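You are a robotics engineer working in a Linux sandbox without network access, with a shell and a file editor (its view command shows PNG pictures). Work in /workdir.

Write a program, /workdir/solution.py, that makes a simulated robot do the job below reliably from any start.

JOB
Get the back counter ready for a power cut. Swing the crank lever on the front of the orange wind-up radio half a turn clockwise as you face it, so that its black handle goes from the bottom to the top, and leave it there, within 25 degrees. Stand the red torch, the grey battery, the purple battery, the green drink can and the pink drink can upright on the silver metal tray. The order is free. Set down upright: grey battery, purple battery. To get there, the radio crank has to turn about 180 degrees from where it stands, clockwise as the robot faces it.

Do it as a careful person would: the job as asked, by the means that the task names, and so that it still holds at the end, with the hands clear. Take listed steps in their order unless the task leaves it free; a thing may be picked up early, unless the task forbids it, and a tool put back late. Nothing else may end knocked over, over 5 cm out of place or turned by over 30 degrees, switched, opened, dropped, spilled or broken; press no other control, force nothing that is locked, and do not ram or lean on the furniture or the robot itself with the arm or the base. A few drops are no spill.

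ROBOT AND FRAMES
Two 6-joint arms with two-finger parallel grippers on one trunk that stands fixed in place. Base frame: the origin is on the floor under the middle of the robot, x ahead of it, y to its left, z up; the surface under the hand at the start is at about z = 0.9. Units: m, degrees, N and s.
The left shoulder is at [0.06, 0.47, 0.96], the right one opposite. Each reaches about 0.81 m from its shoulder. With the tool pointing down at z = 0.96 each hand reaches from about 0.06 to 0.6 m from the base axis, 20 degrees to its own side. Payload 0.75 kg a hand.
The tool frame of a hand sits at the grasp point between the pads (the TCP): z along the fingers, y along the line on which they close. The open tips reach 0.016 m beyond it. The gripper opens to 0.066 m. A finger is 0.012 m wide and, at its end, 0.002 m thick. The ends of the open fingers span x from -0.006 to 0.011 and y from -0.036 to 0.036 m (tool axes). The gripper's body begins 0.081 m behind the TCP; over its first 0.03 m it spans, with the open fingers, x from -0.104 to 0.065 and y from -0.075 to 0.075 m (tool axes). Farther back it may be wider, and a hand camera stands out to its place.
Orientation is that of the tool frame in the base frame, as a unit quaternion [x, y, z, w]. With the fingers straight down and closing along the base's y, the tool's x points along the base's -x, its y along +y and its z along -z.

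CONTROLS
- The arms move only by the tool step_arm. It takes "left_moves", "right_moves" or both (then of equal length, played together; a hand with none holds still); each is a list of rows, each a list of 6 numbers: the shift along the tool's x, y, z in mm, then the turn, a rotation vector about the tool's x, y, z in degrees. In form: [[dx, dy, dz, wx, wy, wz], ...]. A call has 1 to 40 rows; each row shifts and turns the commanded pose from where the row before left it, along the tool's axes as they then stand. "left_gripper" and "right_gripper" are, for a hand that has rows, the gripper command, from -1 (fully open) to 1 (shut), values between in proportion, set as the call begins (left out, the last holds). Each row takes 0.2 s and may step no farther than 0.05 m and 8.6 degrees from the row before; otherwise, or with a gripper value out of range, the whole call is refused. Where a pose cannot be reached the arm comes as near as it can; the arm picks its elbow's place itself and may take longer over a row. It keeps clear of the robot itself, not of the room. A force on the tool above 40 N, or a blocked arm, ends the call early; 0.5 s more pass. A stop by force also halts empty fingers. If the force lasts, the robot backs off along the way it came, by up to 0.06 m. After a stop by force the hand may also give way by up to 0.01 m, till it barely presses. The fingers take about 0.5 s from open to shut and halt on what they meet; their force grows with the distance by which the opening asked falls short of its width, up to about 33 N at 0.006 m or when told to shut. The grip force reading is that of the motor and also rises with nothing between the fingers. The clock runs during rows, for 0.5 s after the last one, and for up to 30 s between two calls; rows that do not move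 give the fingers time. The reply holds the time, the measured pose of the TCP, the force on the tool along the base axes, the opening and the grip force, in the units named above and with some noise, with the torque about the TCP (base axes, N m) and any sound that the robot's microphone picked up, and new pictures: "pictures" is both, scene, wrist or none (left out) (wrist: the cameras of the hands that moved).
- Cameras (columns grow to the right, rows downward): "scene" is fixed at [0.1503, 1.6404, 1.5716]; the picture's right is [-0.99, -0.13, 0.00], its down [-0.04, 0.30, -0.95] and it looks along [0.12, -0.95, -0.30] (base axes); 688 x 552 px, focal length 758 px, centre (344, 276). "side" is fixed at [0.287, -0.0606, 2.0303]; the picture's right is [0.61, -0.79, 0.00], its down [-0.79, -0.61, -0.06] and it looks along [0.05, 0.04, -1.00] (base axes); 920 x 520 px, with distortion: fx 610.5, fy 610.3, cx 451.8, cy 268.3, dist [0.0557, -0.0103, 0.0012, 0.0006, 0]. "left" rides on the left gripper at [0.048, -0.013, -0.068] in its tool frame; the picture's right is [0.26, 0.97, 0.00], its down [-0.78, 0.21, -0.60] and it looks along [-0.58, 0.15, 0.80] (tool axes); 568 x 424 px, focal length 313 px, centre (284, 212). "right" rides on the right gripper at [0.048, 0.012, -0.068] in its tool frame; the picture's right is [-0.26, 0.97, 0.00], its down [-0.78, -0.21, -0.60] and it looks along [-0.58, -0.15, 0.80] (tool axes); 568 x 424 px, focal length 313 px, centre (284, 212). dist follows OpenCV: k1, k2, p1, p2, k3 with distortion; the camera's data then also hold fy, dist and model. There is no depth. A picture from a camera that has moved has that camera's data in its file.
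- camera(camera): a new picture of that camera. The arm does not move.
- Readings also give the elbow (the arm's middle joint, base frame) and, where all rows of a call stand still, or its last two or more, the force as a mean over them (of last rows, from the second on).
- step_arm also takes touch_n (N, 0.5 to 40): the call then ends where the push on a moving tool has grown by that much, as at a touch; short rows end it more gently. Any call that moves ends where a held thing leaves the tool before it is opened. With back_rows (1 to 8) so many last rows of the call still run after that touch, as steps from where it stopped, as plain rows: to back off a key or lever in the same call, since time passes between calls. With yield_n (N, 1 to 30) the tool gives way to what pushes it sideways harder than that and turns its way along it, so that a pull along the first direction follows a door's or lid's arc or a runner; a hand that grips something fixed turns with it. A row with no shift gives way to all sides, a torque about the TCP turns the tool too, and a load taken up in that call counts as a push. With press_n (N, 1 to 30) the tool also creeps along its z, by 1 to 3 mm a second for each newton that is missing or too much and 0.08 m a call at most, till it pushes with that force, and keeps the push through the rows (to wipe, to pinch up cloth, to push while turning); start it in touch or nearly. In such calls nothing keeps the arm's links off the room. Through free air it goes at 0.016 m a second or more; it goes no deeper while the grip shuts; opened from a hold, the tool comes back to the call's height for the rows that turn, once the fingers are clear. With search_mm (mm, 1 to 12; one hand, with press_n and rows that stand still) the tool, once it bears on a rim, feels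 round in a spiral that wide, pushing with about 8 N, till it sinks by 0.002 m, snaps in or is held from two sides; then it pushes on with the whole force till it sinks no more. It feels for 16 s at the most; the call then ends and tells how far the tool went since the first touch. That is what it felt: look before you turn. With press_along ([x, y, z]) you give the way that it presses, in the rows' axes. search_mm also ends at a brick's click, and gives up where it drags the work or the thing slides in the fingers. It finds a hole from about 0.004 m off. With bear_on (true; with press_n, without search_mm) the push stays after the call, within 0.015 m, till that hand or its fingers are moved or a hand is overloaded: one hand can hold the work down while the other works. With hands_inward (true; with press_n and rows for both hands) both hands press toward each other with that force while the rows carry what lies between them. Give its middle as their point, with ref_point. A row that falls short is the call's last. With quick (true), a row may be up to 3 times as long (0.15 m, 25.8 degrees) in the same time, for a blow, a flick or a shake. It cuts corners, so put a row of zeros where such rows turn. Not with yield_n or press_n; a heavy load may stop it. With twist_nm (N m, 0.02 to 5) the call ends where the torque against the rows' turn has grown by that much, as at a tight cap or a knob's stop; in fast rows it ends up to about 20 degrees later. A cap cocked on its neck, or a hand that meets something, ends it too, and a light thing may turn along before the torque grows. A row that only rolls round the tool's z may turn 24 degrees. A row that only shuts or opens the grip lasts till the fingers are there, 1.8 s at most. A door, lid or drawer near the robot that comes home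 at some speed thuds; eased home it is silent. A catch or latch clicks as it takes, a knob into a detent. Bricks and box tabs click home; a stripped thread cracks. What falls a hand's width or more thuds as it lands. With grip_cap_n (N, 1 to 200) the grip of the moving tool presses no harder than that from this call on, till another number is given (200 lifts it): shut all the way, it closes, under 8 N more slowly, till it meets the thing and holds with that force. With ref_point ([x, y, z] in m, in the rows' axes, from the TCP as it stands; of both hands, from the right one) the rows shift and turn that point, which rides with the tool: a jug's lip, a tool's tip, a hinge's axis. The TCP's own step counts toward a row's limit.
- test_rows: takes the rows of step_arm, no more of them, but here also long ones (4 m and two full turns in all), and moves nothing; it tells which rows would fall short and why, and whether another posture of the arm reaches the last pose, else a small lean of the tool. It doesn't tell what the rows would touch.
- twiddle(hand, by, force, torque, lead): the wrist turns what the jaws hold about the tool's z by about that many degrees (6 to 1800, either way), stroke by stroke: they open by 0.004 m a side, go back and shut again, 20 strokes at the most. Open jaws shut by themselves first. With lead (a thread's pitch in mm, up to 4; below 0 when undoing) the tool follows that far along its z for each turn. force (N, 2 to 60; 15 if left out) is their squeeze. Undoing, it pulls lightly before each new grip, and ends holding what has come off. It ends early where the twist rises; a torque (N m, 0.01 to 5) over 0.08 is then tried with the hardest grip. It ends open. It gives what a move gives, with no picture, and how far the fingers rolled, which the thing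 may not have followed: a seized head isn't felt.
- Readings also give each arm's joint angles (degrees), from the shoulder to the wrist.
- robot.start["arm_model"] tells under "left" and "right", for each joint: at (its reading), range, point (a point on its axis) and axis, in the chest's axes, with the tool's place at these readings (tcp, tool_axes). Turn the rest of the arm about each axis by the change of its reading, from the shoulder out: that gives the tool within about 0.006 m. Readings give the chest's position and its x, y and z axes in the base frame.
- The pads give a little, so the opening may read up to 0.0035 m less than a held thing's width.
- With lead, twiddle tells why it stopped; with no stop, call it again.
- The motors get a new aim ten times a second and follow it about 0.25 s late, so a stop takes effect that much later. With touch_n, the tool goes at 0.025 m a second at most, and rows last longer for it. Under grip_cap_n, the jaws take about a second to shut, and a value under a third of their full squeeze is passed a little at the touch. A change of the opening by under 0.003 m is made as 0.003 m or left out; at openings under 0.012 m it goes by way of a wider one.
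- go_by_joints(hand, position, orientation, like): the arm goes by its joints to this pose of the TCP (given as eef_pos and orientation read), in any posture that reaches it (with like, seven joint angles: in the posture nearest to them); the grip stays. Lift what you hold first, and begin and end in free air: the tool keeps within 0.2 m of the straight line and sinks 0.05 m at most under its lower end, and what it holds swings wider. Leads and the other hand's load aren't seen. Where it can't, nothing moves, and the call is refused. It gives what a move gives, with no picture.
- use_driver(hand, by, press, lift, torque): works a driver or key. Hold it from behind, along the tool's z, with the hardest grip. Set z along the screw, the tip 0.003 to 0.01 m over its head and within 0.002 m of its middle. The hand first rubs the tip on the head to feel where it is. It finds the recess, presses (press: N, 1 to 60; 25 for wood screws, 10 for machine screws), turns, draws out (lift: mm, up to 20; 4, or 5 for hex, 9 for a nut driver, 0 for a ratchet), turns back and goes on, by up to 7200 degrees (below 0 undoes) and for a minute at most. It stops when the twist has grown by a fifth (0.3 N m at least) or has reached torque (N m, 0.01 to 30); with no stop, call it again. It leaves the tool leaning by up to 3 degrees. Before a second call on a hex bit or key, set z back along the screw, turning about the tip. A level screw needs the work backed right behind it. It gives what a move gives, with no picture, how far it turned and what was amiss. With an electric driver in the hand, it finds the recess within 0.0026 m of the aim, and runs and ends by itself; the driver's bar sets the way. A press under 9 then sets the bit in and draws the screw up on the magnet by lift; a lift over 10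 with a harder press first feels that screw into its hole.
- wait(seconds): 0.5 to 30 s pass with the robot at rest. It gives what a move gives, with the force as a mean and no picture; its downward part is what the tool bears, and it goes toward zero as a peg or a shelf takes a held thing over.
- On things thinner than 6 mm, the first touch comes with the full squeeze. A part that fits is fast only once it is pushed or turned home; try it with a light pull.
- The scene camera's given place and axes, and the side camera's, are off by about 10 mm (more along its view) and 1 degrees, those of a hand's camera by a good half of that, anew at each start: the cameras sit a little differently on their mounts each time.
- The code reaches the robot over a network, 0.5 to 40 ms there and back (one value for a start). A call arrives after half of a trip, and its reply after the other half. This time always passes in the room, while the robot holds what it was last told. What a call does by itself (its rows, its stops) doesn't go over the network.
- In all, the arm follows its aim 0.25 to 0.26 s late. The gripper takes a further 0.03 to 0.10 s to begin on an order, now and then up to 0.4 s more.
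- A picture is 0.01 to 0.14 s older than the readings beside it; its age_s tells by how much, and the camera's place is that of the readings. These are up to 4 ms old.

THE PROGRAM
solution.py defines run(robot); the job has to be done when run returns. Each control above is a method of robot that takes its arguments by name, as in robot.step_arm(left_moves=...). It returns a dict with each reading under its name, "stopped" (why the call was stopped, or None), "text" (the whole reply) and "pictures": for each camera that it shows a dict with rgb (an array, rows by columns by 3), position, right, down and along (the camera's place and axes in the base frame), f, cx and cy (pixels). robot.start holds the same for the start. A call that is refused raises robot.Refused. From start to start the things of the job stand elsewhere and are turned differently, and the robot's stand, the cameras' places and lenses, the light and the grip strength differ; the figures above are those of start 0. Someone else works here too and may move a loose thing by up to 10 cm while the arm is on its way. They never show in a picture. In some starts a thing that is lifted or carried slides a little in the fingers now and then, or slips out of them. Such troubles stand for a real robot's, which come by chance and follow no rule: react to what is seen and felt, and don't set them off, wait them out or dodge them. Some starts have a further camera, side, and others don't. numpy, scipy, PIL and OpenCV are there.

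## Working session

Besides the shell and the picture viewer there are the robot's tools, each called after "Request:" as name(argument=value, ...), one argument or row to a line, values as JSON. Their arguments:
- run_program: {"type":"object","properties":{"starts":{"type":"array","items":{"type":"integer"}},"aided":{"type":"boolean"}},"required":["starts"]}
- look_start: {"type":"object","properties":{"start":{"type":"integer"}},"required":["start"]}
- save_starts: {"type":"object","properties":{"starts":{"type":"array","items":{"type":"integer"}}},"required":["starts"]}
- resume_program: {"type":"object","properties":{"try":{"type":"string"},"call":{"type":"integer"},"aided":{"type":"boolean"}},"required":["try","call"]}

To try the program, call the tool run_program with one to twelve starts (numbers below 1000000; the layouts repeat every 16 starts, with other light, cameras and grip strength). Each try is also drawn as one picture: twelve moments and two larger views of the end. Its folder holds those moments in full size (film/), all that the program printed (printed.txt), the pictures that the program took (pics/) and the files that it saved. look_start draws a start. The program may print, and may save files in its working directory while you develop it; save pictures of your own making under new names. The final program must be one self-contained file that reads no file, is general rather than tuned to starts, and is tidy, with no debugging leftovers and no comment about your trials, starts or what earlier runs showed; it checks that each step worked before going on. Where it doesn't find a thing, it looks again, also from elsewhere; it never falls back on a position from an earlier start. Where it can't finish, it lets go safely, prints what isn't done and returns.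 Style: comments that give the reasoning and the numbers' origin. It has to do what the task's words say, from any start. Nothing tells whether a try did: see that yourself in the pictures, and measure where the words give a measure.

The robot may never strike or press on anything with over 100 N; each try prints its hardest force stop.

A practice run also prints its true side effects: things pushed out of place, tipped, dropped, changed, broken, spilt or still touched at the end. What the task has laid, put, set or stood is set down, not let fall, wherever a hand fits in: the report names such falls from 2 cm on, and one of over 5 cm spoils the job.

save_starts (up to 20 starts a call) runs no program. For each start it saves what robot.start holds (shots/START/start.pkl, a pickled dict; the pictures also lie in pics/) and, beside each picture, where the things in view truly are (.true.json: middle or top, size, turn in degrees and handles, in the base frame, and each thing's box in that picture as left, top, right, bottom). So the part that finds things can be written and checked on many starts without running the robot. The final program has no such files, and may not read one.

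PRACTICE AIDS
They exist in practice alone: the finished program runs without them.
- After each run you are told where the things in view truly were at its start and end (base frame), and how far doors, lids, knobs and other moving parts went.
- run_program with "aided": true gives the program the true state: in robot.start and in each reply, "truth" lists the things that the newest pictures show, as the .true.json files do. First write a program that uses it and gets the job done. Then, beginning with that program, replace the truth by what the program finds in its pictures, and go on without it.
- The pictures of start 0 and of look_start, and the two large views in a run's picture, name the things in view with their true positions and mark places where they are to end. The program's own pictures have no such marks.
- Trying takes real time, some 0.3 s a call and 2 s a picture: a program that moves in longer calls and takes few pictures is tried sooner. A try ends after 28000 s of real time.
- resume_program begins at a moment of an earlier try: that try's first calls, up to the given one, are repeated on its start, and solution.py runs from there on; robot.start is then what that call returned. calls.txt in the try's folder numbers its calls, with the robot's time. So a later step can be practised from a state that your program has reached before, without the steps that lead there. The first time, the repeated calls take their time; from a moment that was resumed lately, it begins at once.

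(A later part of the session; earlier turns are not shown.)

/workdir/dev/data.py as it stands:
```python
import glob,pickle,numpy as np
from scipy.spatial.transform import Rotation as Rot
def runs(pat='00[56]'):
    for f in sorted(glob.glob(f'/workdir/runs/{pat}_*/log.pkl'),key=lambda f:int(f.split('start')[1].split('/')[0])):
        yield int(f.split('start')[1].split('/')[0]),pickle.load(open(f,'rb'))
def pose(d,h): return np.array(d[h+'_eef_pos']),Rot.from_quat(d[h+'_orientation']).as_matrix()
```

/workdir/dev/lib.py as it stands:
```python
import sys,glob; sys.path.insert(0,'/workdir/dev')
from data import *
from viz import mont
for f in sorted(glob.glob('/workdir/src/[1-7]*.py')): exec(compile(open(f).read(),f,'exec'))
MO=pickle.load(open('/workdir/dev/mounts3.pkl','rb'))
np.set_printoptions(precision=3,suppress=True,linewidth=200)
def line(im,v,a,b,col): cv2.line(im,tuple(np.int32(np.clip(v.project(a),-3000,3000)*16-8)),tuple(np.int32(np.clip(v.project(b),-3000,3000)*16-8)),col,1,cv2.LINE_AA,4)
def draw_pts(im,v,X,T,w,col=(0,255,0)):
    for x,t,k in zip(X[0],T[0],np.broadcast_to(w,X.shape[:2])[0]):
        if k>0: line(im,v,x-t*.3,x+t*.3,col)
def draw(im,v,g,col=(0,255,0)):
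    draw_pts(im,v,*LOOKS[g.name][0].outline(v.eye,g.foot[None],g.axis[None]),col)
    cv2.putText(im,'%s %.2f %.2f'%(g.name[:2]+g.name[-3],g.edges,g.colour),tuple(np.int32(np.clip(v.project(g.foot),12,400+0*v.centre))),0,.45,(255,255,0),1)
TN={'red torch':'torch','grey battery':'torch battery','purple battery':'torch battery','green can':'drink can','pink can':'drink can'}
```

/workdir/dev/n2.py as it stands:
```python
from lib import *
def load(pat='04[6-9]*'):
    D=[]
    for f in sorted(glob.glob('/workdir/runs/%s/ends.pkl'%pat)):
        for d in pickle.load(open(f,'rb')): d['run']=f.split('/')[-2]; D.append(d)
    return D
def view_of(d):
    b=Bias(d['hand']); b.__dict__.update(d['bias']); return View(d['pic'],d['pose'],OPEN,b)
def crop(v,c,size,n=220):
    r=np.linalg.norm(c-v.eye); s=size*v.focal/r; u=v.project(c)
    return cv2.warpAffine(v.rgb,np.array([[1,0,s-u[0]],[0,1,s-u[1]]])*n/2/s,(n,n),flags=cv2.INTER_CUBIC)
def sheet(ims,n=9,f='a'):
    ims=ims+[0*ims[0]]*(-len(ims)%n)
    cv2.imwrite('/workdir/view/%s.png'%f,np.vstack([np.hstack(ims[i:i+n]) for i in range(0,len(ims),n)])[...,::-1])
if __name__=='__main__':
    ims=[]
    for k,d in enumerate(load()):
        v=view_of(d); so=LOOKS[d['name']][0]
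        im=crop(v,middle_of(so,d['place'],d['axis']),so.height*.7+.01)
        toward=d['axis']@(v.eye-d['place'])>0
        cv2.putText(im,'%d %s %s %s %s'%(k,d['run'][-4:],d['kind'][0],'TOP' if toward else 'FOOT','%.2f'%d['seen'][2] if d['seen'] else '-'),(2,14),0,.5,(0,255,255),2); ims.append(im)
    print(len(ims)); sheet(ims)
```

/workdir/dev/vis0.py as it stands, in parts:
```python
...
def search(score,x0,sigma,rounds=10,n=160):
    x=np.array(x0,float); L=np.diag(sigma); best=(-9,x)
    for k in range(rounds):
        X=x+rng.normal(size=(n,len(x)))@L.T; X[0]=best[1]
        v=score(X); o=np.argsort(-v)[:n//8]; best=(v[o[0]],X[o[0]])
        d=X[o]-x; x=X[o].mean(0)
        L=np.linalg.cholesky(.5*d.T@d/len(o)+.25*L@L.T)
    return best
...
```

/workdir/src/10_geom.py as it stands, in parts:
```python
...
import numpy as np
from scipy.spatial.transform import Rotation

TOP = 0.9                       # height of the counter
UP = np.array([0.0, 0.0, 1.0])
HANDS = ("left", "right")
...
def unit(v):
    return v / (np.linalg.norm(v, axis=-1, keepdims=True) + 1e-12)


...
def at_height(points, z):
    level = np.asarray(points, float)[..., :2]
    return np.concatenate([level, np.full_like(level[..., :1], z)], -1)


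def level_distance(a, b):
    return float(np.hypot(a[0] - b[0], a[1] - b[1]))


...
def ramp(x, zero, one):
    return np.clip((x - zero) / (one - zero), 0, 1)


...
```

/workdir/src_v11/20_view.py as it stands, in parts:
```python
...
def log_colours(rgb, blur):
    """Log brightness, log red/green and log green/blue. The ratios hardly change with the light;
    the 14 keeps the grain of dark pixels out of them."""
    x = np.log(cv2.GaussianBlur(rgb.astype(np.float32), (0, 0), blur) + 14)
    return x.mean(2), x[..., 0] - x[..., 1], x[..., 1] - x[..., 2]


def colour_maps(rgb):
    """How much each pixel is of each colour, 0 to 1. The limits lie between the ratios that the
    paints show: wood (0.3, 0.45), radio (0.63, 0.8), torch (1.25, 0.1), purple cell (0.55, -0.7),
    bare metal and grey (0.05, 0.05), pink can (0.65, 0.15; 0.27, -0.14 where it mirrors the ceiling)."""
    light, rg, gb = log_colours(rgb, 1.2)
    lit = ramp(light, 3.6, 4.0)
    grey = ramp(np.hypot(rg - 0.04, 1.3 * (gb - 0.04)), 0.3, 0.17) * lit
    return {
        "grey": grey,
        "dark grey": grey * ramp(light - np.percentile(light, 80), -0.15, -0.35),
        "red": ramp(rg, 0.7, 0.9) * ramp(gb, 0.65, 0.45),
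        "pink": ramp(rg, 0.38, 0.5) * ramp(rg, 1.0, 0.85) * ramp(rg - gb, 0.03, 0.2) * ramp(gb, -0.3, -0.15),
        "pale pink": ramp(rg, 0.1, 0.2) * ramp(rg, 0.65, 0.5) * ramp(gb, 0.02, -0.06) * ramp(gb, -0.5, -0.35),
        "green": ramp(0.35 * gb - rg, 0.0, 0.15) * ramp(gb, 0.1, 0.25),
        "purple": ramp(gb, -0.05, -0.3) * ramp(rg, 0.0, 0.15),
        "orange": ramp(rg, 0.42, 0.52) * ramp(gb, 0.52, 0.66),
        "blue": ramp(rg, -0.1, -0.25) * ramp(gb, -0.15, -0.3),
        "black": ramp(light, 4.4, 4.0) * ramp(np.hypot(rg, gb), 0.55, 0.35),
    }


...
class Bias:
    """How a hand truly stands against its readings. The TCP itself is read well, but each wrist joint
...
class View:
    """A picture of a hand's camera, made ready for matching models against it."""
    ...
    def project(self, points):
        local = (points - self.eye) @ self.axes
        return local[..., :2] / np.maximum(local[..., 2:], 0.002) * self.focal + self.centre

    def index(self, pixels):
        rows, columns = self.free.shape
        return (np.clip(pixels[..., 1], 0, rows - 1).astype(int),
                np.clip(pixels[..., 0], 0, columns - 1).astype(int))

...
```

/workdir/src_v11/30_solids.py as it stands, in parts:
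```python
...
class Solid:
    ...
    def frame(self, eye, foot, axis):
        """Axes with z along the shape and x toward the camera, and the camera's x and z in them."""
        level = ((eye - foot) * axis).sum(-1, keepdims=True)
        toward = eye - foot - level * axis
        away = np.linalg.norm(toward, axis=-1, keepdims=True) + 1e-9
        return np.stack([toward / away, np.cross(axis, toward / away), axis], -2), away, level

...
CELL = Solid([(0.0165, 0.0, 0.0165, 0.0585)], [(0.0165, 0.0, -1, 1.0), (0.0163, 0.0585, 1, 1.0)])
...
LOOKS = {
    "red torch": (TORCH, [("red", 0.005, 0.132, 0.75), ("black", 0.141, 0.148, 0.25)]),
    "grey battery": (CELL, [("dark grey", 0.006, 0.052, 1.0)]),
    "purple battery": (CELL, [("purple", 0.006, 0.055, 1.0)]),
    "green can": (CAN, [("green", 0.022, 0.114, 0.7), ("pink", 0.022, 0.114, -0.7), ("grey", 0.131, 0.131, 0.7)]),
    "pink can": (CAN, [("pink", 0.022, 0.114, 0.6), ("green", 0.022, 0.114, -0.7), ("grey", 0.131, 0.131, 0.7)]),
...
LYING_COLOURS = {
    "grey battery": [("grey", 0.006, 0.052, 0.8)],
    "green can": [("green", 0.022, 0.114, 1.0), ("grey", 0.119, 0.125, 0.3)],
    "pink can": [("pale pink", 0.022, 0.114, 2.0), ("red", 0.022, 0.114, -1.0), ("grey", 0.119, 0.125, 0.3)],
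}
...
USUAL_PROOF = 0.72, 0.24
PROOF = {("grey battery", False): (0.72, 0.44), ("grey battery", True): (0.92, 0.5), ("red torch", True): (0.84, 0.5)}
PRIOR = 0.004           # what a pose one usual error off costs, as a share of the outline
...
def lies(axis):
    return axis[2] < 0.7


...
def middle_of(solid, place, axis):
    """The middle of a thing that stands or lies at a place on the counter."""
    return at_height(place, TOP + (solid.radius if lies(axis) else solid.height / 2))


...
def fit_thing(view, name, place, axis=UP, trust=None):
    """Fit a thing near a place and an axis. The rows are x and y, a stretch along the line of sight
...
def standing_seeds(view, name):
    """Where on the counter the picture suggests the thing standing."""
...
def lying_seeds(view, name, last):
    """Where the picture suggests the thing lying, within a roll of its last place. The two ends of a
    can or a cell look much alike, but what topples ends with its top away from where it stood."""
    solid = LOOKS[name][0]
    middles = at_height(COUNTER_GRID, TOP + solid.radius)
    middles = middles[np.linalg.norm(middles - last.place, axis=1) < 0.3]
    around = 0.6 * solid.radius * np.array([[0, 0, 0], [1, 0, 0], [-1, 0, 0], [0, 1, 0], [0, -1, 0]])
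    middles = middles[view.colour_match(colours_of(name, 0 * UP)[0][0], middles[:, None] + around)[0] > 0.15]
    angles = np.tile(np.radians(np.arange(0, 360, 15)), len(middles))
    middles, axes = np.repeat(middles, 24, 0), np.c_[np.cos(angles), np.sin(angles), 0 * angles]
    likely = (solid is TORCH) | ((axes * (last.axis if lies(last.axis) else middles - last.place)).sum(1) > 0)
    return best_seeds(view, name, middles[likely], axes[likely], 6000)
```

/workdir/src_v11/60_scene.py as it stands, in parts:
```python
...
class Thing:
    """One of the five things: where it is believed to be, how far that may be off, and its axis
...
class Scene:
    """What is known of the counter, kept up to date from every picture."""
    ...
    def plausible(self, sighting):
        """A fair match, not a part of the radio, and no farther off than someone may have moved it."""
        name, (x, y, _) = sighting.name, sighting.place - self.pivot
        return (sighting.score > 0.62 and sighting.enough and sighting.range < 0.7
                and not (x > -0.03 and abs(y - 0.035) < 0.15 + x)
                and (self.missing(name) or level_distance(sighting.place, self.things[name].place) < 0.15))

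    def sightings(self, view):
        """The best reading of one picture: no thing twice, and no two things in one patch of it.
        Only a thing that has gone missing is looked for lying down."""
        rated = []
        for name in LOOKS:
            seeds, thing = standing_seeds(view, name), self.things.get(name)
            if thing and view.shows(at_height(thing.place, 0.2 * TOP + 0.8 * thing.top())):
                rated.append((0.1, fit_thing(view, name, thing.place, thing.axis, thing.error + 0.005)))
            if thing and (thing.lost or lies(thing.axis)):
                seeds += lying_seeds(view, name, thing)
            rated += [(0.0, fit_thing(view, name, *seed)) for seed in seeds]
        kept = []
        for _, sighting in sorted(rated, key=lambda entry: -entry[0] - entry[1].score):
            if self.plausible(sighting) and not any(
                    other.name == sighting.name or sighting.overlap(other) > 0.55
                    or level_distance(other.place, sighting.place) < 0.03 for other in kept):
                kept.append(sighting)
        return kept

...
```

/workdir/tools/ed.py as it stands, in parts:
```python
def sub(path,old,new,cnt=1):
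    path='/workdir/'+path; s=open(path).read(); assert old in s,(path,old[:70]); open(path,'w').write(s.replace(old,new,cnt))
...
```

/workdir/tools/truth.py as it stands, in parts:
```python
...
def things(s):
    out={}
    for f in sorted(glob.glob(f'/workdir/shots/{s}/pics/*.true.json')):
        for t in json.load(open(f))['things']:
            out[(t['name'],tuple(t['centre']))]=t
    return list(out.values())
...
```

View /workdir/view/fh2.png

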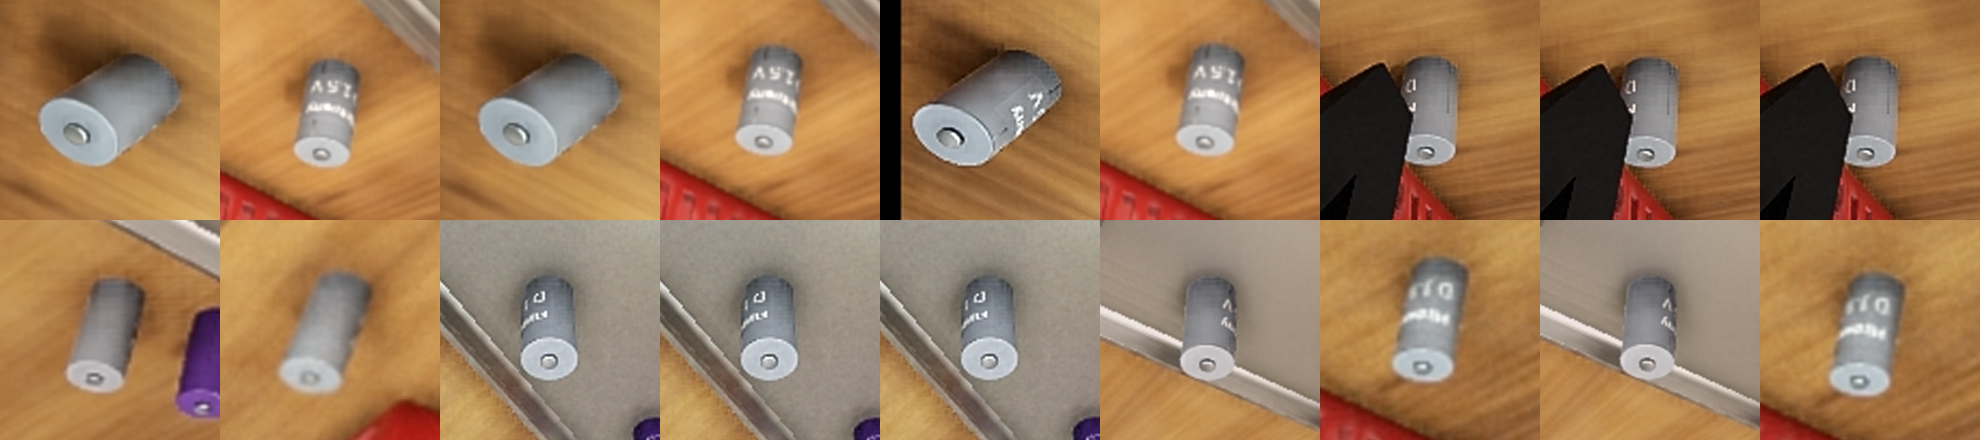

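```bash
cd /workdir/dev && cat > n10.py <<'E'
from n2 import *
import lib
mode=sys.argv[1]; cm=colour_maps
def maps(rgb):
    m=cm(rgb); light,rg,gb=log_colours(rgb,1.2); g=m['grey']; w=rg+gb
    w=w-(w*g).sum()/(g.sum()+1e-6)
    m['cool grey']=g*ramp(w,-.04,-.08)*ramp(light,5.56,5.48)
    if mode=='new': m['dark grey']=np.maximum(m['dark grey'],m['cool grey'])
    return m
lib.colour_maps=maps
lib.LYING_COLOURS['grey battery']=[("cool grey",.006,.052,.7),("grey",.006,.052,.2)]
T=[]; F=[]; M=[]
for f in sorted(glob.glob('/workdir/runs/04[23]*/log.pkl')+glob.glob('/workdir/runs/046_start100[046]/log.pkl')+glob.glob('/workdir/runs/036_start14[4579]/log.pkl')):
    L=pickle.load(open(f,'rb')); sc=Scene()
    try: sc.pivot=next(np.array(t['centre'])+[.023,0,0] for _,_,r in L for t in r.get('truth') or [] if t['name']=='radio crank')
    except StopIteration: continue
    R=[(h,rep) for name,kw,rep in L for h in HANDS if h in rep.get('pictures',{}) and rep[h+'_width']>.05 and rep[h+'_finger_force']<5]
    for h,rep in R[::2]:
        v=View(rep['pictures'][h],(np.array(rep[h+'_eef_pos']),Rotation.from_quat(rep[h+'_orientation']).as_matrix()),rep[h+'_width'],Bias(h))
        C=[np.array(t['centre']) for t in rep.get('truth') or [] if t['name']=='torch battery' and t['tilt']<10]
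        U=[g for g in (fit_thing(v,'grey battery',*s) for s in standing_seeds(v,'grey battery')) if sc.plausible(g)]
        good=[g for g in U if any(level_distance(g.place,c)<.045 for c in C)]
        g=max(good,key=lambda g:g.score,default=None); T.append((g.score,g.clear) if g else (0,0))
        F+=[(g.score,g.edges,crop(v,g.foot+g.axis*.03,.07)) for g in U if g.clear and g not in good]
pickle.dump(T,open('T_%s.pkl'%mode,'wb'))
F.sort(key=lambda x:-x[0]); print(mode,len(T),'found',sum(t[0]>0 for t in T),'clear',sum(t[1] for t in T),'false',len(F),*['%.2f/%.2f'%f[:2] for f in F[:18]])
if F: sheet([f[2] for f in F[:18]],9,'f'+mode)
E
(python n10.py old > a.txt) & (python n10.py new > b.txt); wait; cat a.txt b.txt; python - <<'E'
import pickle,numpy as np
a,b=(np.array(pickle.load(open('T_%s.pkl'%m,'rb')),float) for m in('old','new'))
d=(b-a)[:,0][(a[:,0]>0)|(b[:,0]>0)]; print(np.percentile(d,[0,1,2,5,10,25,50,75,90,100]).round(2)); print([(x.round(2),y.round(2)) for x,y in zip(a[:,0],b[:,0]) if y<x-.04])
E
```

```text
old 527 found 166 clear 143 false 3 0.97/0.47 0.90/0.45 0.90/0.45
new 527 found 190 clear 165 false 7 0.98/0.48 0.90/0.45 0.90/0.45 0.90/0.45 0.81/0.61 0.78/0.47 0.75/0.45
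[-1.08 -0.9  -0.77 -0.05 -0.01  0.    0.02  0.11  0.81  1.24]
[(np.float64(1.02), np.float64(0.97)), (np.float64(0.76), np.float64(0.0)), (np.float64(0.74), np.float64(0.69)), (np.float64(0.63), np.float64(0.0)), (np.float64(1.01), np.float64(0.0)), (np.float64(0.96), np.float64(0.87)), (np.float64(1.01), np.float64(0.95)), (np.float64(1.01), np.float64(0.88)), (np.float64(1.08), np.float64(0.0)), (np.float64(0.9), np.float64(0.0)), (np.float64(0.87), np.float64(0.0)), (np.float64(0.66), np.float64(0.0))]
```

View /workdir/view/fnew.png

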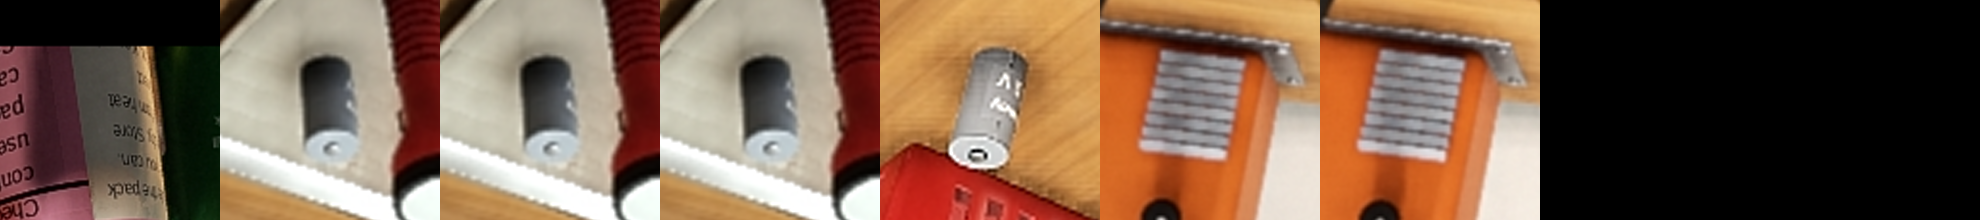

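```bash
cd /workdir && PYTHONPATH=tools python - <<'E'
from ed import *
sub('src/20_view.py','''    bare metal and grey (0.05, 0.05), pink can (0.65, 0.15; 0.27, -0.14 where it mirrors the ceiling)."""''',
'''    bare metal and grey (0.05, 0.05), pink can (0.65, 0.15; 0.27, -0.14 where it mirrors the ceiling).
    Under any cast, the grey cell's two ratios add up to about 0.09 less than the tray's and the wall's."""''')
sub('src/20_view.py','''    return {
        "grey": grey,
''','''    warmth = rg + gb - np.average(rg + gb, weights=grey + 1e-6)
    return {
        "grey": grey,
        "cool grey": grey * ramp(warmth, -0.04, -0.08) * ramp(light, 5.56, 5.48),     # glare has no colour
''')
sub('src/30_solids.py','''    "grey battery": [("grey", 0.006, 0.052, 0.8)],''','''    "grey battery": [("cool grey", 0.006, 0.052, 0.7), ("grey", 0.006, 0.052, 0.2)],''')
sub('src/30_solids.py','''("grey battery", True): (0.92, 0.5)''','''("grey battery", True): (0.8, 0.46)''')
sub('src/30_solids.py','''    """Where the picture suggests the thing lying, within a roll of its last place. The two ends of a
    can or a cell look much alike, but what topples ends with its top away from where it stood."""''',
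'''    """Where the picture suggests the thing lying, within a roll of its last place. From afar, the two
    ends of a can or a cell look alike; the first guess is that its top fell away from where it stood."""''')
s=open('src/30_solids.py').read()
s+='''

def top_mark(sighting):
    """How plainly a close sighting's top bears the mark that a foot lacks: above 0 if it does, below 0
    if not. A cell has a nub, which makes the light vary over the middle of its face (by 0.02 where that
    is plain). A can has a ring round its neck, tinted like its label (0.35 or more; a foot has 0.1)."""
    view, solid = sighting.view, LOOKS[sighting.name][0]
    frame, (light, rg, gb) = solid.frame(view.eye, sighting.foot, sighting.axis)[0], log_colours(view.rgb, 0.9)

    def pixels(radius, around, z):
        local = np.stack(np.broadcast_arrays(radius * np.cos(around), radius * np.sin(around), z), -1)
        return view.index(view.project(sighting.foot + local @ frame))

    if solid is CELL:
        mark = light[pixels(*np.mgrid[0.001:0.0075:0.0005, -np.pi:np.pi:0.1], solid.height)].std() / 0.045
    else:
        z, around = np.mgrid[0.119:0.135:0.0005, -0.9:0.9:0.03]
        tint = np.median(abs(rg - gb)[pixels(np.interp(z, *solid.profile[1::-1]), around, z)], 1)
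        mark = (tint - np.maximum(np.minimum.accumulate(tint), np.minimum.accumulate(tint[::-1])[::-1])).max() / 0.18
    return np.log(np.clip(mark, 1 / 3, 3))
'''
open('src/30_solids.py','w').write(s)
sub('src/60_scene.py','''        Only a thing that has gone missing is looked for lying down."""
        rated = []
        for name in LOOKS:
            seeds, thing = standing_seeds(view, name), self.things.get(name)
''','''        Only a thing that has gone missing is looked for lying down. Its colours there may as well be
        those of one that stands, so the outline decides."""
        rated = []
        for name in LOOKS:
            thing = self.things.get(name)
''')
sub('src/60_scene.py','''                seeds += lying_seeds(view, name, thing)
            rated += [(0.0, fit_thing(view, name, *seed)) for seed in seeds]
''','''                for place, axis in lying_seeds(view, name, thing):
                    both = fit_thing(view, name, place, axis), fit_thing(view, name, place)
                    rated.append((0.0, max(both, key=lambda sighting: sighting.edges)))
            rated += [(0.0, fit_thing(view, name, *seed)) for seed in standing_seeds(view, name)]
''')
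E
cd dev && cat > n11.py <<'E'
from n2 import *
if sys.argv[1]=='ends':
  for k,d in enumerate(load()):
    v=view_of(d); so=LOOKS[d['name']][0]; way=np.sign(d['axis']@(v.eye-middle_of(so,d['place'],d['axis'])))
    G=[fit_thing(v,d['name'],d['place'],way*d['axis'],d['error']+.005) for _ in range(3)]; g=G[0]
    facing=unit(v.eye-g.foot-g.axis*so.height)@g.axis
    if facing>.25: print(k,d['name'][:10],'TOP ' if way>0 else 'foot','facing %.2f'%facing,*['e%.2f m%+.2f'%(g.edges,top_mark(g)) for g in G])
else:
  def pivot(L): return next(np.array(t['centre'])+[.023,0,0] for _,_,r in L for t in r.get('truth') or [] if t['name']=='radio crank')
  def read(v,place,piv):
    sc=Scene(); sc.pivot=piv; t=sc.things['grey battery']=Thing('grey battery',at_height(place,TOP),.03); t.lost=True
    return next((g for g in sc.sightings(v) if g.name=='grey battery'),None)
  def txt(g): return '-' if not g else ('%s%.2f/%.2f'%('L' if lies(g.axis) else 'S',g.score,g.edges)).lower() if not g.clear else '%s%.2f/%.2f'%('L' if lies(g.axis) else 'S',g.score,g.edges)
  T={}; PV={}
  for d in pickle.load(open('grey.pkl','rb')):
    if d['run'] not in PV: PV[d['run']]=pivot(pickle.load(open('/workdir/runs/%s/log.pkl'%d['run'],'rb')))
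    T.setdefault(d['run'],[]).append(txt(read(View(d['pic'],d['pose'],d['width'],Bias(d['hand'])),d['c']+[.03,.03,0],PV[d['run']])))
  for k,x in T.items(): print(k,*x)
  for run in ('046_start1000','046_start1004','046_start1006','042_start1001','042_start1005','042_start1009','042_start1010','043_start1002'):
    L=pickle.load(open('/workdir/runs/%s/log.pkl'%run,'rb')); out=[]
    R=[(h,rep) for name,kw,rep in L[5:] for h in HANDS if h in rep.get('pictures',{}) and 1.08<rep[h+'_eef_pos'][2]<1.22]
    for h,rep in R[::max(1,len(R)//14)][:14]:
        v=View(rep['pictures'][h],(np.array(rep[h+'_eef_pos']),Rotation.from_quat(rep[h+'_orientation']).as_matrix()),rep[h+'_width'],Bias(h))
        out.append(txt(read(v,v.tcp+.3*v.axes[:,2],pivot(L))))
    print('standing',run,*out)
E
(python n11.py ends > a.txt) & (python n11.py grey > b.txt); wait; cat a.txt b.txt
```

```text
0 pink can TOP  facing 0.48 e0.37 m+0.70 e0.37 m+0.75 e0.36 m+0.69
3 pink can foot facing 0.71 e0.30 m-1.10 e0.32 m-1.10 e0.31 m-1.10
4 pink can foot facing 0.64 e0.36 m-1.10 e0.37 m-1.10 e0.36 m-1.10
5 pink can foot facing 0.36 e0.34 m-1.10 e0.33 m-1.10 e0.32 m-1.10
6 grey batte foot facing 0.75 e0.68 m-0.08 e0.69 m-0.07 e0.69 m-0.05
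7 grey batte foot facing 0.53 e0.69 m-0.30 e0.69 m-0.30 e0.69 m-0.30
8 grey batte foot facing 0.48 e0.70 m-0.78 e0.70 m-0.78 e0.70 m-0.78
9 purple bat foot facing 0.76 e0.81 m-0.18 e0.81 m-0.17 e0.81 m-0.18
10 purple bat foot facing 0.53 e0.74 m-0.45 e0.74 m-0.45 e0.74 m-0.45
11 purple bat foot facing 0.54 e0.81 m-0.72 e0.81 m-0.72 e0.81 m-0.73
12 pink can TOP  facing 0.68 e0.33 m+0.90 e0.32 m+0.86 e0.33 m+0.87
13 pink can TOP  facing 0.33 e0.32 m+1.09 e0.31 m+1.09 e0.32 m+1.09
15 pink can foot facing 0.54 e0.24 m-1.10 e0.25 m-1.10 e0.24 m-1.10
18 pink can foot facing 0.75 e0.39 m-1.10 e0.39 m-1.10 e0.40 m-1.10
19 pink can foot facing 0.51 e0.34 m-1.10 e0.39 m-1.10 e0.33 m-1.10
20 pink can foot facing 0.58 e0.40 m-1.10 e0.39 m-1.10 e0.39 m-1.10
21 green can TOP  facing 0.60 e0.54 m+1.10 e0.54 m+1.10 e0.54 m+1.10
22 green can TOP  facing 0.36 e0.40 m+1.10 e0.40 m+1.10 e0.41 m+1.10
24 green can foot facing 0.74 e0.37 m-1.10 e0.36 m-1.10 e0.44 m-1.10
25 green can foot facing 0.52 e0.37 m-1.10 e0.34 m-1.10 e0.34 m-1.10
26 green can foot facing 0.60 e0.40 m-1.10 e0.36 m-1.10 e0.36 m-1.10
27 purple bat TOP  facing 0.73 e0.73 m+1.10 e0.73 m+1.10 e0.74 m+1.10
28 purple bat TOP  facing 0.62 e0.78 m+1.10 e0.78 m+1.10 e0.78 m+1.10
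29 purple bat TOP  facing 0.48 e0.76 m+1.10 e0.76 m+1.10 e0.76 m+1.10
33 pink can foot facing 0.69 e0.44 m-1.10 e0.44 m-1.10 e0.44 m-1.10
34 pink can foot facing 0.49 e0.38 m-1.10 e0.39 m-1.10 e0.38 m-1.10
35 pink can foot facing 0.35 e0.40 m-1.10 e0.39 m-1.10 e0.41 m-1.10
36 pink can TOP  facing 0.75 e0.43 m+0.61 e0.43 m+0.64 e0.43 m+0.57
37 pink can TOP  facing 0.52 e0.42 m+0.75 e0.42 m+0.67 e0.41 m+0.73
38 pink can TOP  facing 0.49 e0.33 m+0.88 e0.33 m+0.92 e0.34 m+0.96
39 pink can foot facing 0.76 e0.38 m-1.10 e0.36 m-1.10 e0.38 m-1.10
40 pink can foot facing 0.42 e0.40 m-0.91 e0.40 m-0.91 e0.41 m-1.01
41 pink can foot facing 0.54 e0.28 m-1.10 e0.28 m-1.10 e0.28 m-1.10
42 grey batte foot facing 0.74 e0.77 m-0.42 e0.77 m-0.42 e0.78 m-0.42
43 grey batte foot facing 0.53 e0.70 m-0.07 e0.70 m-0.05 e0.70 m-0.07
44 grey batte foot facing 0.46 e0.63 m-0.44 e0.63 m-0.45 e0.63 m-0.44
45 purple bat foot facing 0.61 e0.68 m-0.02 e0.68 m-0.02 e0.68 m-0.01
46 purple bat foot facing 0.35 e0.61 m-0.18 e0.61 m-0.17 e0.61 m-0.18
47 purple bat foot facing 0.56 e0.67 m+0.04 e0.67 m+0.04 e0.67 m+0.04
023_start45 L0.99/0.66 L1.04/0.59 L1.14/0.75 L0.96/0.58 L0.98/0.62
036_start153 L0.99/0.56 L0.99/0.61 L0.97/0.61 L0.98/0.61 L0.89/0.61 L1.16/0.76 L1.15/0.74
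046_start1001 L0.95/0.57 L0.88/0.61 L1.06/0.69 L1.07/0.69 L1.08/0.70 L1.09/0.69 L0.99/0.60 L0.98/0.62 L1.07/0.69 L1.04/0.67
046_start1003 l0.68/0.40 l0.84/0.46 L0.81/0.61 L0.83/0.49 L0.93/0.63 l0.78/0.44
046_start1006 S0.95/0.61
046_start1007 l0.83/0.44 L0.89/0.51 L0.90/0.53 L0.92/0.53 L0.85/0.46 - L0.93/0.57
046_start1008 L1.04/0.66 L0.95/0.66 L1.14/0.78 L1.05/0.70 L0.97/0.63
046_start1011 l0.64/0.42 L0.86/0.47 L0.95/0.60 L0.96/0.58 L0.96/0.60 l0.68/0.40 l0.80/0.43 l0.80/0.50 L0.99/0.61 l0.68/0.46
standing 046_start1000 - - s0.68/0.28 - - - - - S1.07/0.73 S1.15/0.75 S1.08/0.75 S1.07/0.71 - -
standing 046_start1004 - - - - - - - S1.09/0.70 s0.77/0.33 S0.90/0.52 S0.97/0.54 S0.85/0.58 S0.76/0.53 -
standing 046_start1006 - s0.68/0.29 S1.06/0.64 S0.97/0.66 - - - S0.80/0.54 S0.99/0.65 S0.90/0.51 S0.89/0.60 S0.77/0.55 S0.79/0.55 -
standing 042_start1001 - S0.97/0.63 S0.82/0.65 - - - s0.68/0.54 - - S0.76/0.57 - - S0.79/0.58 -
standing 042_start1005 - S1.18/0.69 - S0.87/0.66 S0.88/0.45 S1.06/0.77 - - S1.02/0.78 - s0.70/0.29 - s0.79/0.31 -
standing 042_start1009 S0.94/0.69 - s0.67/0.22 S0.93/0.63 S0.92/0.59 S0.98/0.67 - s0.82/0.32 - - s0.62/0.33 - - S1.10/0.62
standing 042_start1010 - - s0.68/0.24 S1.07/0.59 - - - - - - s0.76/0.36 - - s0.64/0.20
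standing 043_start1002 - - - - S0.88/0.72 - S0.90/0.50 - S1.16/0.75 - s0.78/0.33 S0.80/0.51 S1.08/0.71 S0.86/0.68
```

```bash
cd /workdir && PYTHONPATH=tools python - <<'E'
from ed import *
sub('src/30_solids.py','''        mark = light[pixels(*np.mgrid[0.001:0.0075:0.0005, -np.pi:np.pi:0.1], solid.height)].std() / 0.045''',
'''        mark = detrend(light[pixels(*np.mgrid[-0.007:0.007:29j, 0:np.pi:0.1], solid.height)], 0).std() / 0.035''')
sub('src/10_geom.py','from scipy.spatial','from scipy.signal import detrend\nfrom scipy.spatial')
E
cd dev && cat > n12.py <<'E'
from n2 import *
import json
out={}
for f in sorted(glob.glob('/workdir/runs/04[236]*/log.pkl')+glob.glob('/workdir/runs/03[56]*/log.pkl')):
    L=pickle.load(open(f,'rb'))
    for i,(name,kw,rep) in enumerate(L):
      for h in HANDS:
        if h not in rep.get('pictures',{}) or not .05<rep[h+'_width']<.058: continue
        v=None
        for t in rep.get('truth') or []:
            c=np.array(t['centre'])
            if t['name']=='torch battery' and t['tilt']<5 and c[2]>.932 and c[2]<.936 and .055<np.linalg.norm(c-rep[h+'_eef_pos'])<.1 and level_distance(c,rep[h+'_eef_pos'])>.03:
                v=v or View(rep['pictures'][h],(np.array(rep[h+'_eef_pos']),Rotation.from_quat(rep[h+'_orientation']).as_matrix()),rep[h+'_width'],Bias(h))
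                g=max((fit_thing(v,n,c,UP,.012) for n in ('grey battery','purple battery')),key=lambda g:g.score)
                if g.score>.62: out.setdefault(g.name,[]).append('%+.1f'%top_mark(g))
for k,x in out.items(): print(k,*sorted(x,key=float))
E
(python n11.py ends | grep bat > a.txt) & (python n12.py > b.txt); wait; cut -c1-60 a.txt; cat b.txt; cat ../runs/045_start2013/pics/332_left.json
```

```text
6 grey batte foot facing 0.75 e0.68 m-0.88 e0.69 m-0.90 e0.6
7 grey batte foot facing 0.53 e0.69 m-1.10 e0.69 m-1.10 e0.6
8 grey batte foot facing 0.48 e0.70 m-1.10 e0.70 m-1.10 e0.7
9 purple bat foot facing 0.76 e0.81 m-0.94 e0.81 m-0.96 e0.8
10 purple bat foot facing 0.53 e0.74 m-1.10 e0.74 m-1.10 e0.
11 purple bat foot facing 0.54 e0.81 m-0.83 e0.81 m-0.83 e0.
27 purple bat TOP  facing 0.73 e0.73 m+1.10 e0.73 m+1.10 e0.
28 purple bat TOP  facing 0.62 e0.78 m+1.10 e0.78 m+1.10 e0.
29 purple bat TOP  facing 0.48 e0.76 m+1.10 e0.76 m+1.10 e0.
42 grey batte foot facing 0.74 e0.77 m-1.10 e0.77 m-1.10 e0.
43 grey batte foot facing 0.53 e0.70 m-1.10 e0.70 m-1.10 e0.
44 grey batte foot facing 0.46 e0.63 m-1.10 e0.63 m-1.10 e0.
45 purple bat foot facing 0.61 e0.68 m-0.38 e0.68 m-0.39 e0.
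46 purple bat foot facing 0.35 e0.61 m-0.59 e0.61 m-0.60 e0.
47 purple bat foot facing 0.56 e0.67 m-0.54 e0.67 m-0.53 e0.
grey battery +1.1 +1.1 +1.1 +1.1 +1.1 +1.1 +1.1 +1.1 +1.1 +1.1 +1.1 +1.1 +1.1 +1.1 +1.1 +1.1 +1.1 +1.1 +1.1 +1.1 +1.1 +1.1 +1.1 +1.1
purple battery -0.6 +1.1 +1.1 +1.1 +1.1 +1.1 +1.1 +1.1 +1.1 +1.1 +1.1 +1.1 +1.1 +1.1 +1.1 +1.1 +1.1 +1.1 +1.1 +1.1 +1.1 +1.1 +1.1 +1.1
{"position": [0.2982, 0.0896, 1.1788], "right": [0.674, 0.7339, -0.0843], "down": [0.4499, -0.3172, 0.8349], "along": [0.5859, -0.6007, -0.5439], "f": 312.7, "cx": 284.0, "cy": 212.0, "age_s": 0.038}
```

```bash
cd /workdir/dev && cat > n13.py <<'E'
import glob,re,numpy as np
rows=[]
for f in sorted(glob.glob('/workdir/runs/0[34]*/trace.txt')):
    T=open(f).read().splitlines(); name=None
    for k,l in enumerate(T):
        m=re.search(r"PLAN \['(.{6})",l)
        if m: name=m[1]
        if 'pick/fingers' in l:
            w0=float(re.search(r' w([\d.]+)',l)[1]); W=[]; ev=[]
            for x in T[k+1:k+80]:
                if 'let_go' in x or 'withdraw' in x or 'TIPPED' in x or 'bring/fingers' in x: break
                m=re.search(r' w([\d.]+) g',x)
                if m: W.append(float(m[1]))
                if 'STOPPED' in x and 'left the' in x: ev.append(len(W))
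            if W: rows.append((w0-min(W),f.split('/')[-2],name,w0,W,ev))
print(len(rows),np.percentile([r[0] for r in rows],[50,75,90,95,97]))
for r in rows:
    if r[0]>1.5: print(r[1],r[2],r[3],*[w for k,w in enumerate(r[4]) if k==0 or abs(w-r[4][k-1])>.4],r[5])
E
python n13.py; sed -e "s/if g.score>.62: out.*/if g.score>.62: out.setdefault(g.name,[]).append('%+.1f'%top_mark(g)); top_mark(g)<.3 and (print(f,i,g.score,g.seen),IM.append(crop(v,g.foot+g.axis*LOOKS[g.name][0].height,.04)))/" -e "s/^out={}/out={}; IM=[]/" n12.py > n14.py; echo "IM and sheet(IM,9,sys.argv[1])" >> n14.py; sed -e "s/.05<rep\[h+'_width'\]<.058/rep[h+'_width']>.063/; s/torch battery/drink can/; s/c\[2\]>.932 and c\[2\]<.936 and .055</.969<c[2]<.973 and .09</; s/'\])<.1 and/'])<.15 and/; s/'grey battery','purple battery'/'green can','pink can'/" n14.py > n15.py; (python n14.py a > a.txt) & (python n15.py b > b.txt); wait; grep runs a.txt; cat b.txt
```

```text
218 [0.    0.075 1.86  3.13  3.598]
035_start145 green  57.0 57.0 54.0 57.0 []
035_start146 green  57.0 57.0 54.1 57.0 []
035_start154 green  56.2 56.2 54.2 55.9 []
036_start144 pink c 57.5 57.5 54.1 57.5 []
036_start144 green  57.5 57.5 54.0 57.5 []
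036_start147 green  57.0 57.0 54.2 57.0 []
036_start148 pink c 57.1 57.1 51.9 57.1 []
036_start149 pink c 57.1 57.1 54.0 57.1 []
036_start150 green  57.3 57.3 9.6 [7]
036_start150 grey b 32.1 32.1 0.0 [3]
036_start150 pink c 57.0 57.0 54.0 66.0 53.7 []
036_start153 green  57.1 57.1 54.2 57.1 []
036_start153 pink c 57.2 57.2 54.2 57.2 []
041_start1002 green  57.0 57.0 54.0 57.0 []
042_start1001 pink c 57.7 57.7 54.0 57.7 []
042_start1003 red to 50.7 50.7 0.0 [1]
043_start1002 green  56.8 56.8 54.2 56.8 []
043_start1004 pink c 57.1 57.1 54.4 57.1 []
043_start1006 grey b 32.0 32.0 33.3 32.0 0.3 [4]
043_start1006 red to 52.5 52.5 0.0 [1]
043_start1007 green  55.6 55.6 54.0 55.6 []
043_start1007 pink c 57.4 57.4 54.0 57.4 []
043_start1009 pink c 56.0 56.0 54.2 56.0 []
043_start1009 green  56.5 56.5 53.6 56.5 []
/workdir/runs/042_start1005/log.pkl 186 0.9809624855888417 0.7036390530024677
/workdir/runs/035_start146/log.pkl 80 0.7359479241954276 0.5803071231388383
/workdir/runs/043_start1006/log.pkl 141 0.6771429244327763 0.750199356370983
green can +1.1 +1.1 +1.1 +1.1 +1.1 +1.1 +1.1 +1.1 +1.1 +1.1 +1.1 +1.1 +1.1 +1.1 +1.1 +1.1 +1.1 +1.1 +1.1 +1.1 +1.1 +1.1 +1.1 +1.1
pink can -1.1 -1.1 +0.6 +0.8 +0.8 +0.9 +1.0 +1.0 +1.0 +1.0 +1.0 +1.0 +1.0 +1.1 +1.1 +1.1 +1.1 +1.1 +1.1 +1.1 +1.1 +1.1
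```

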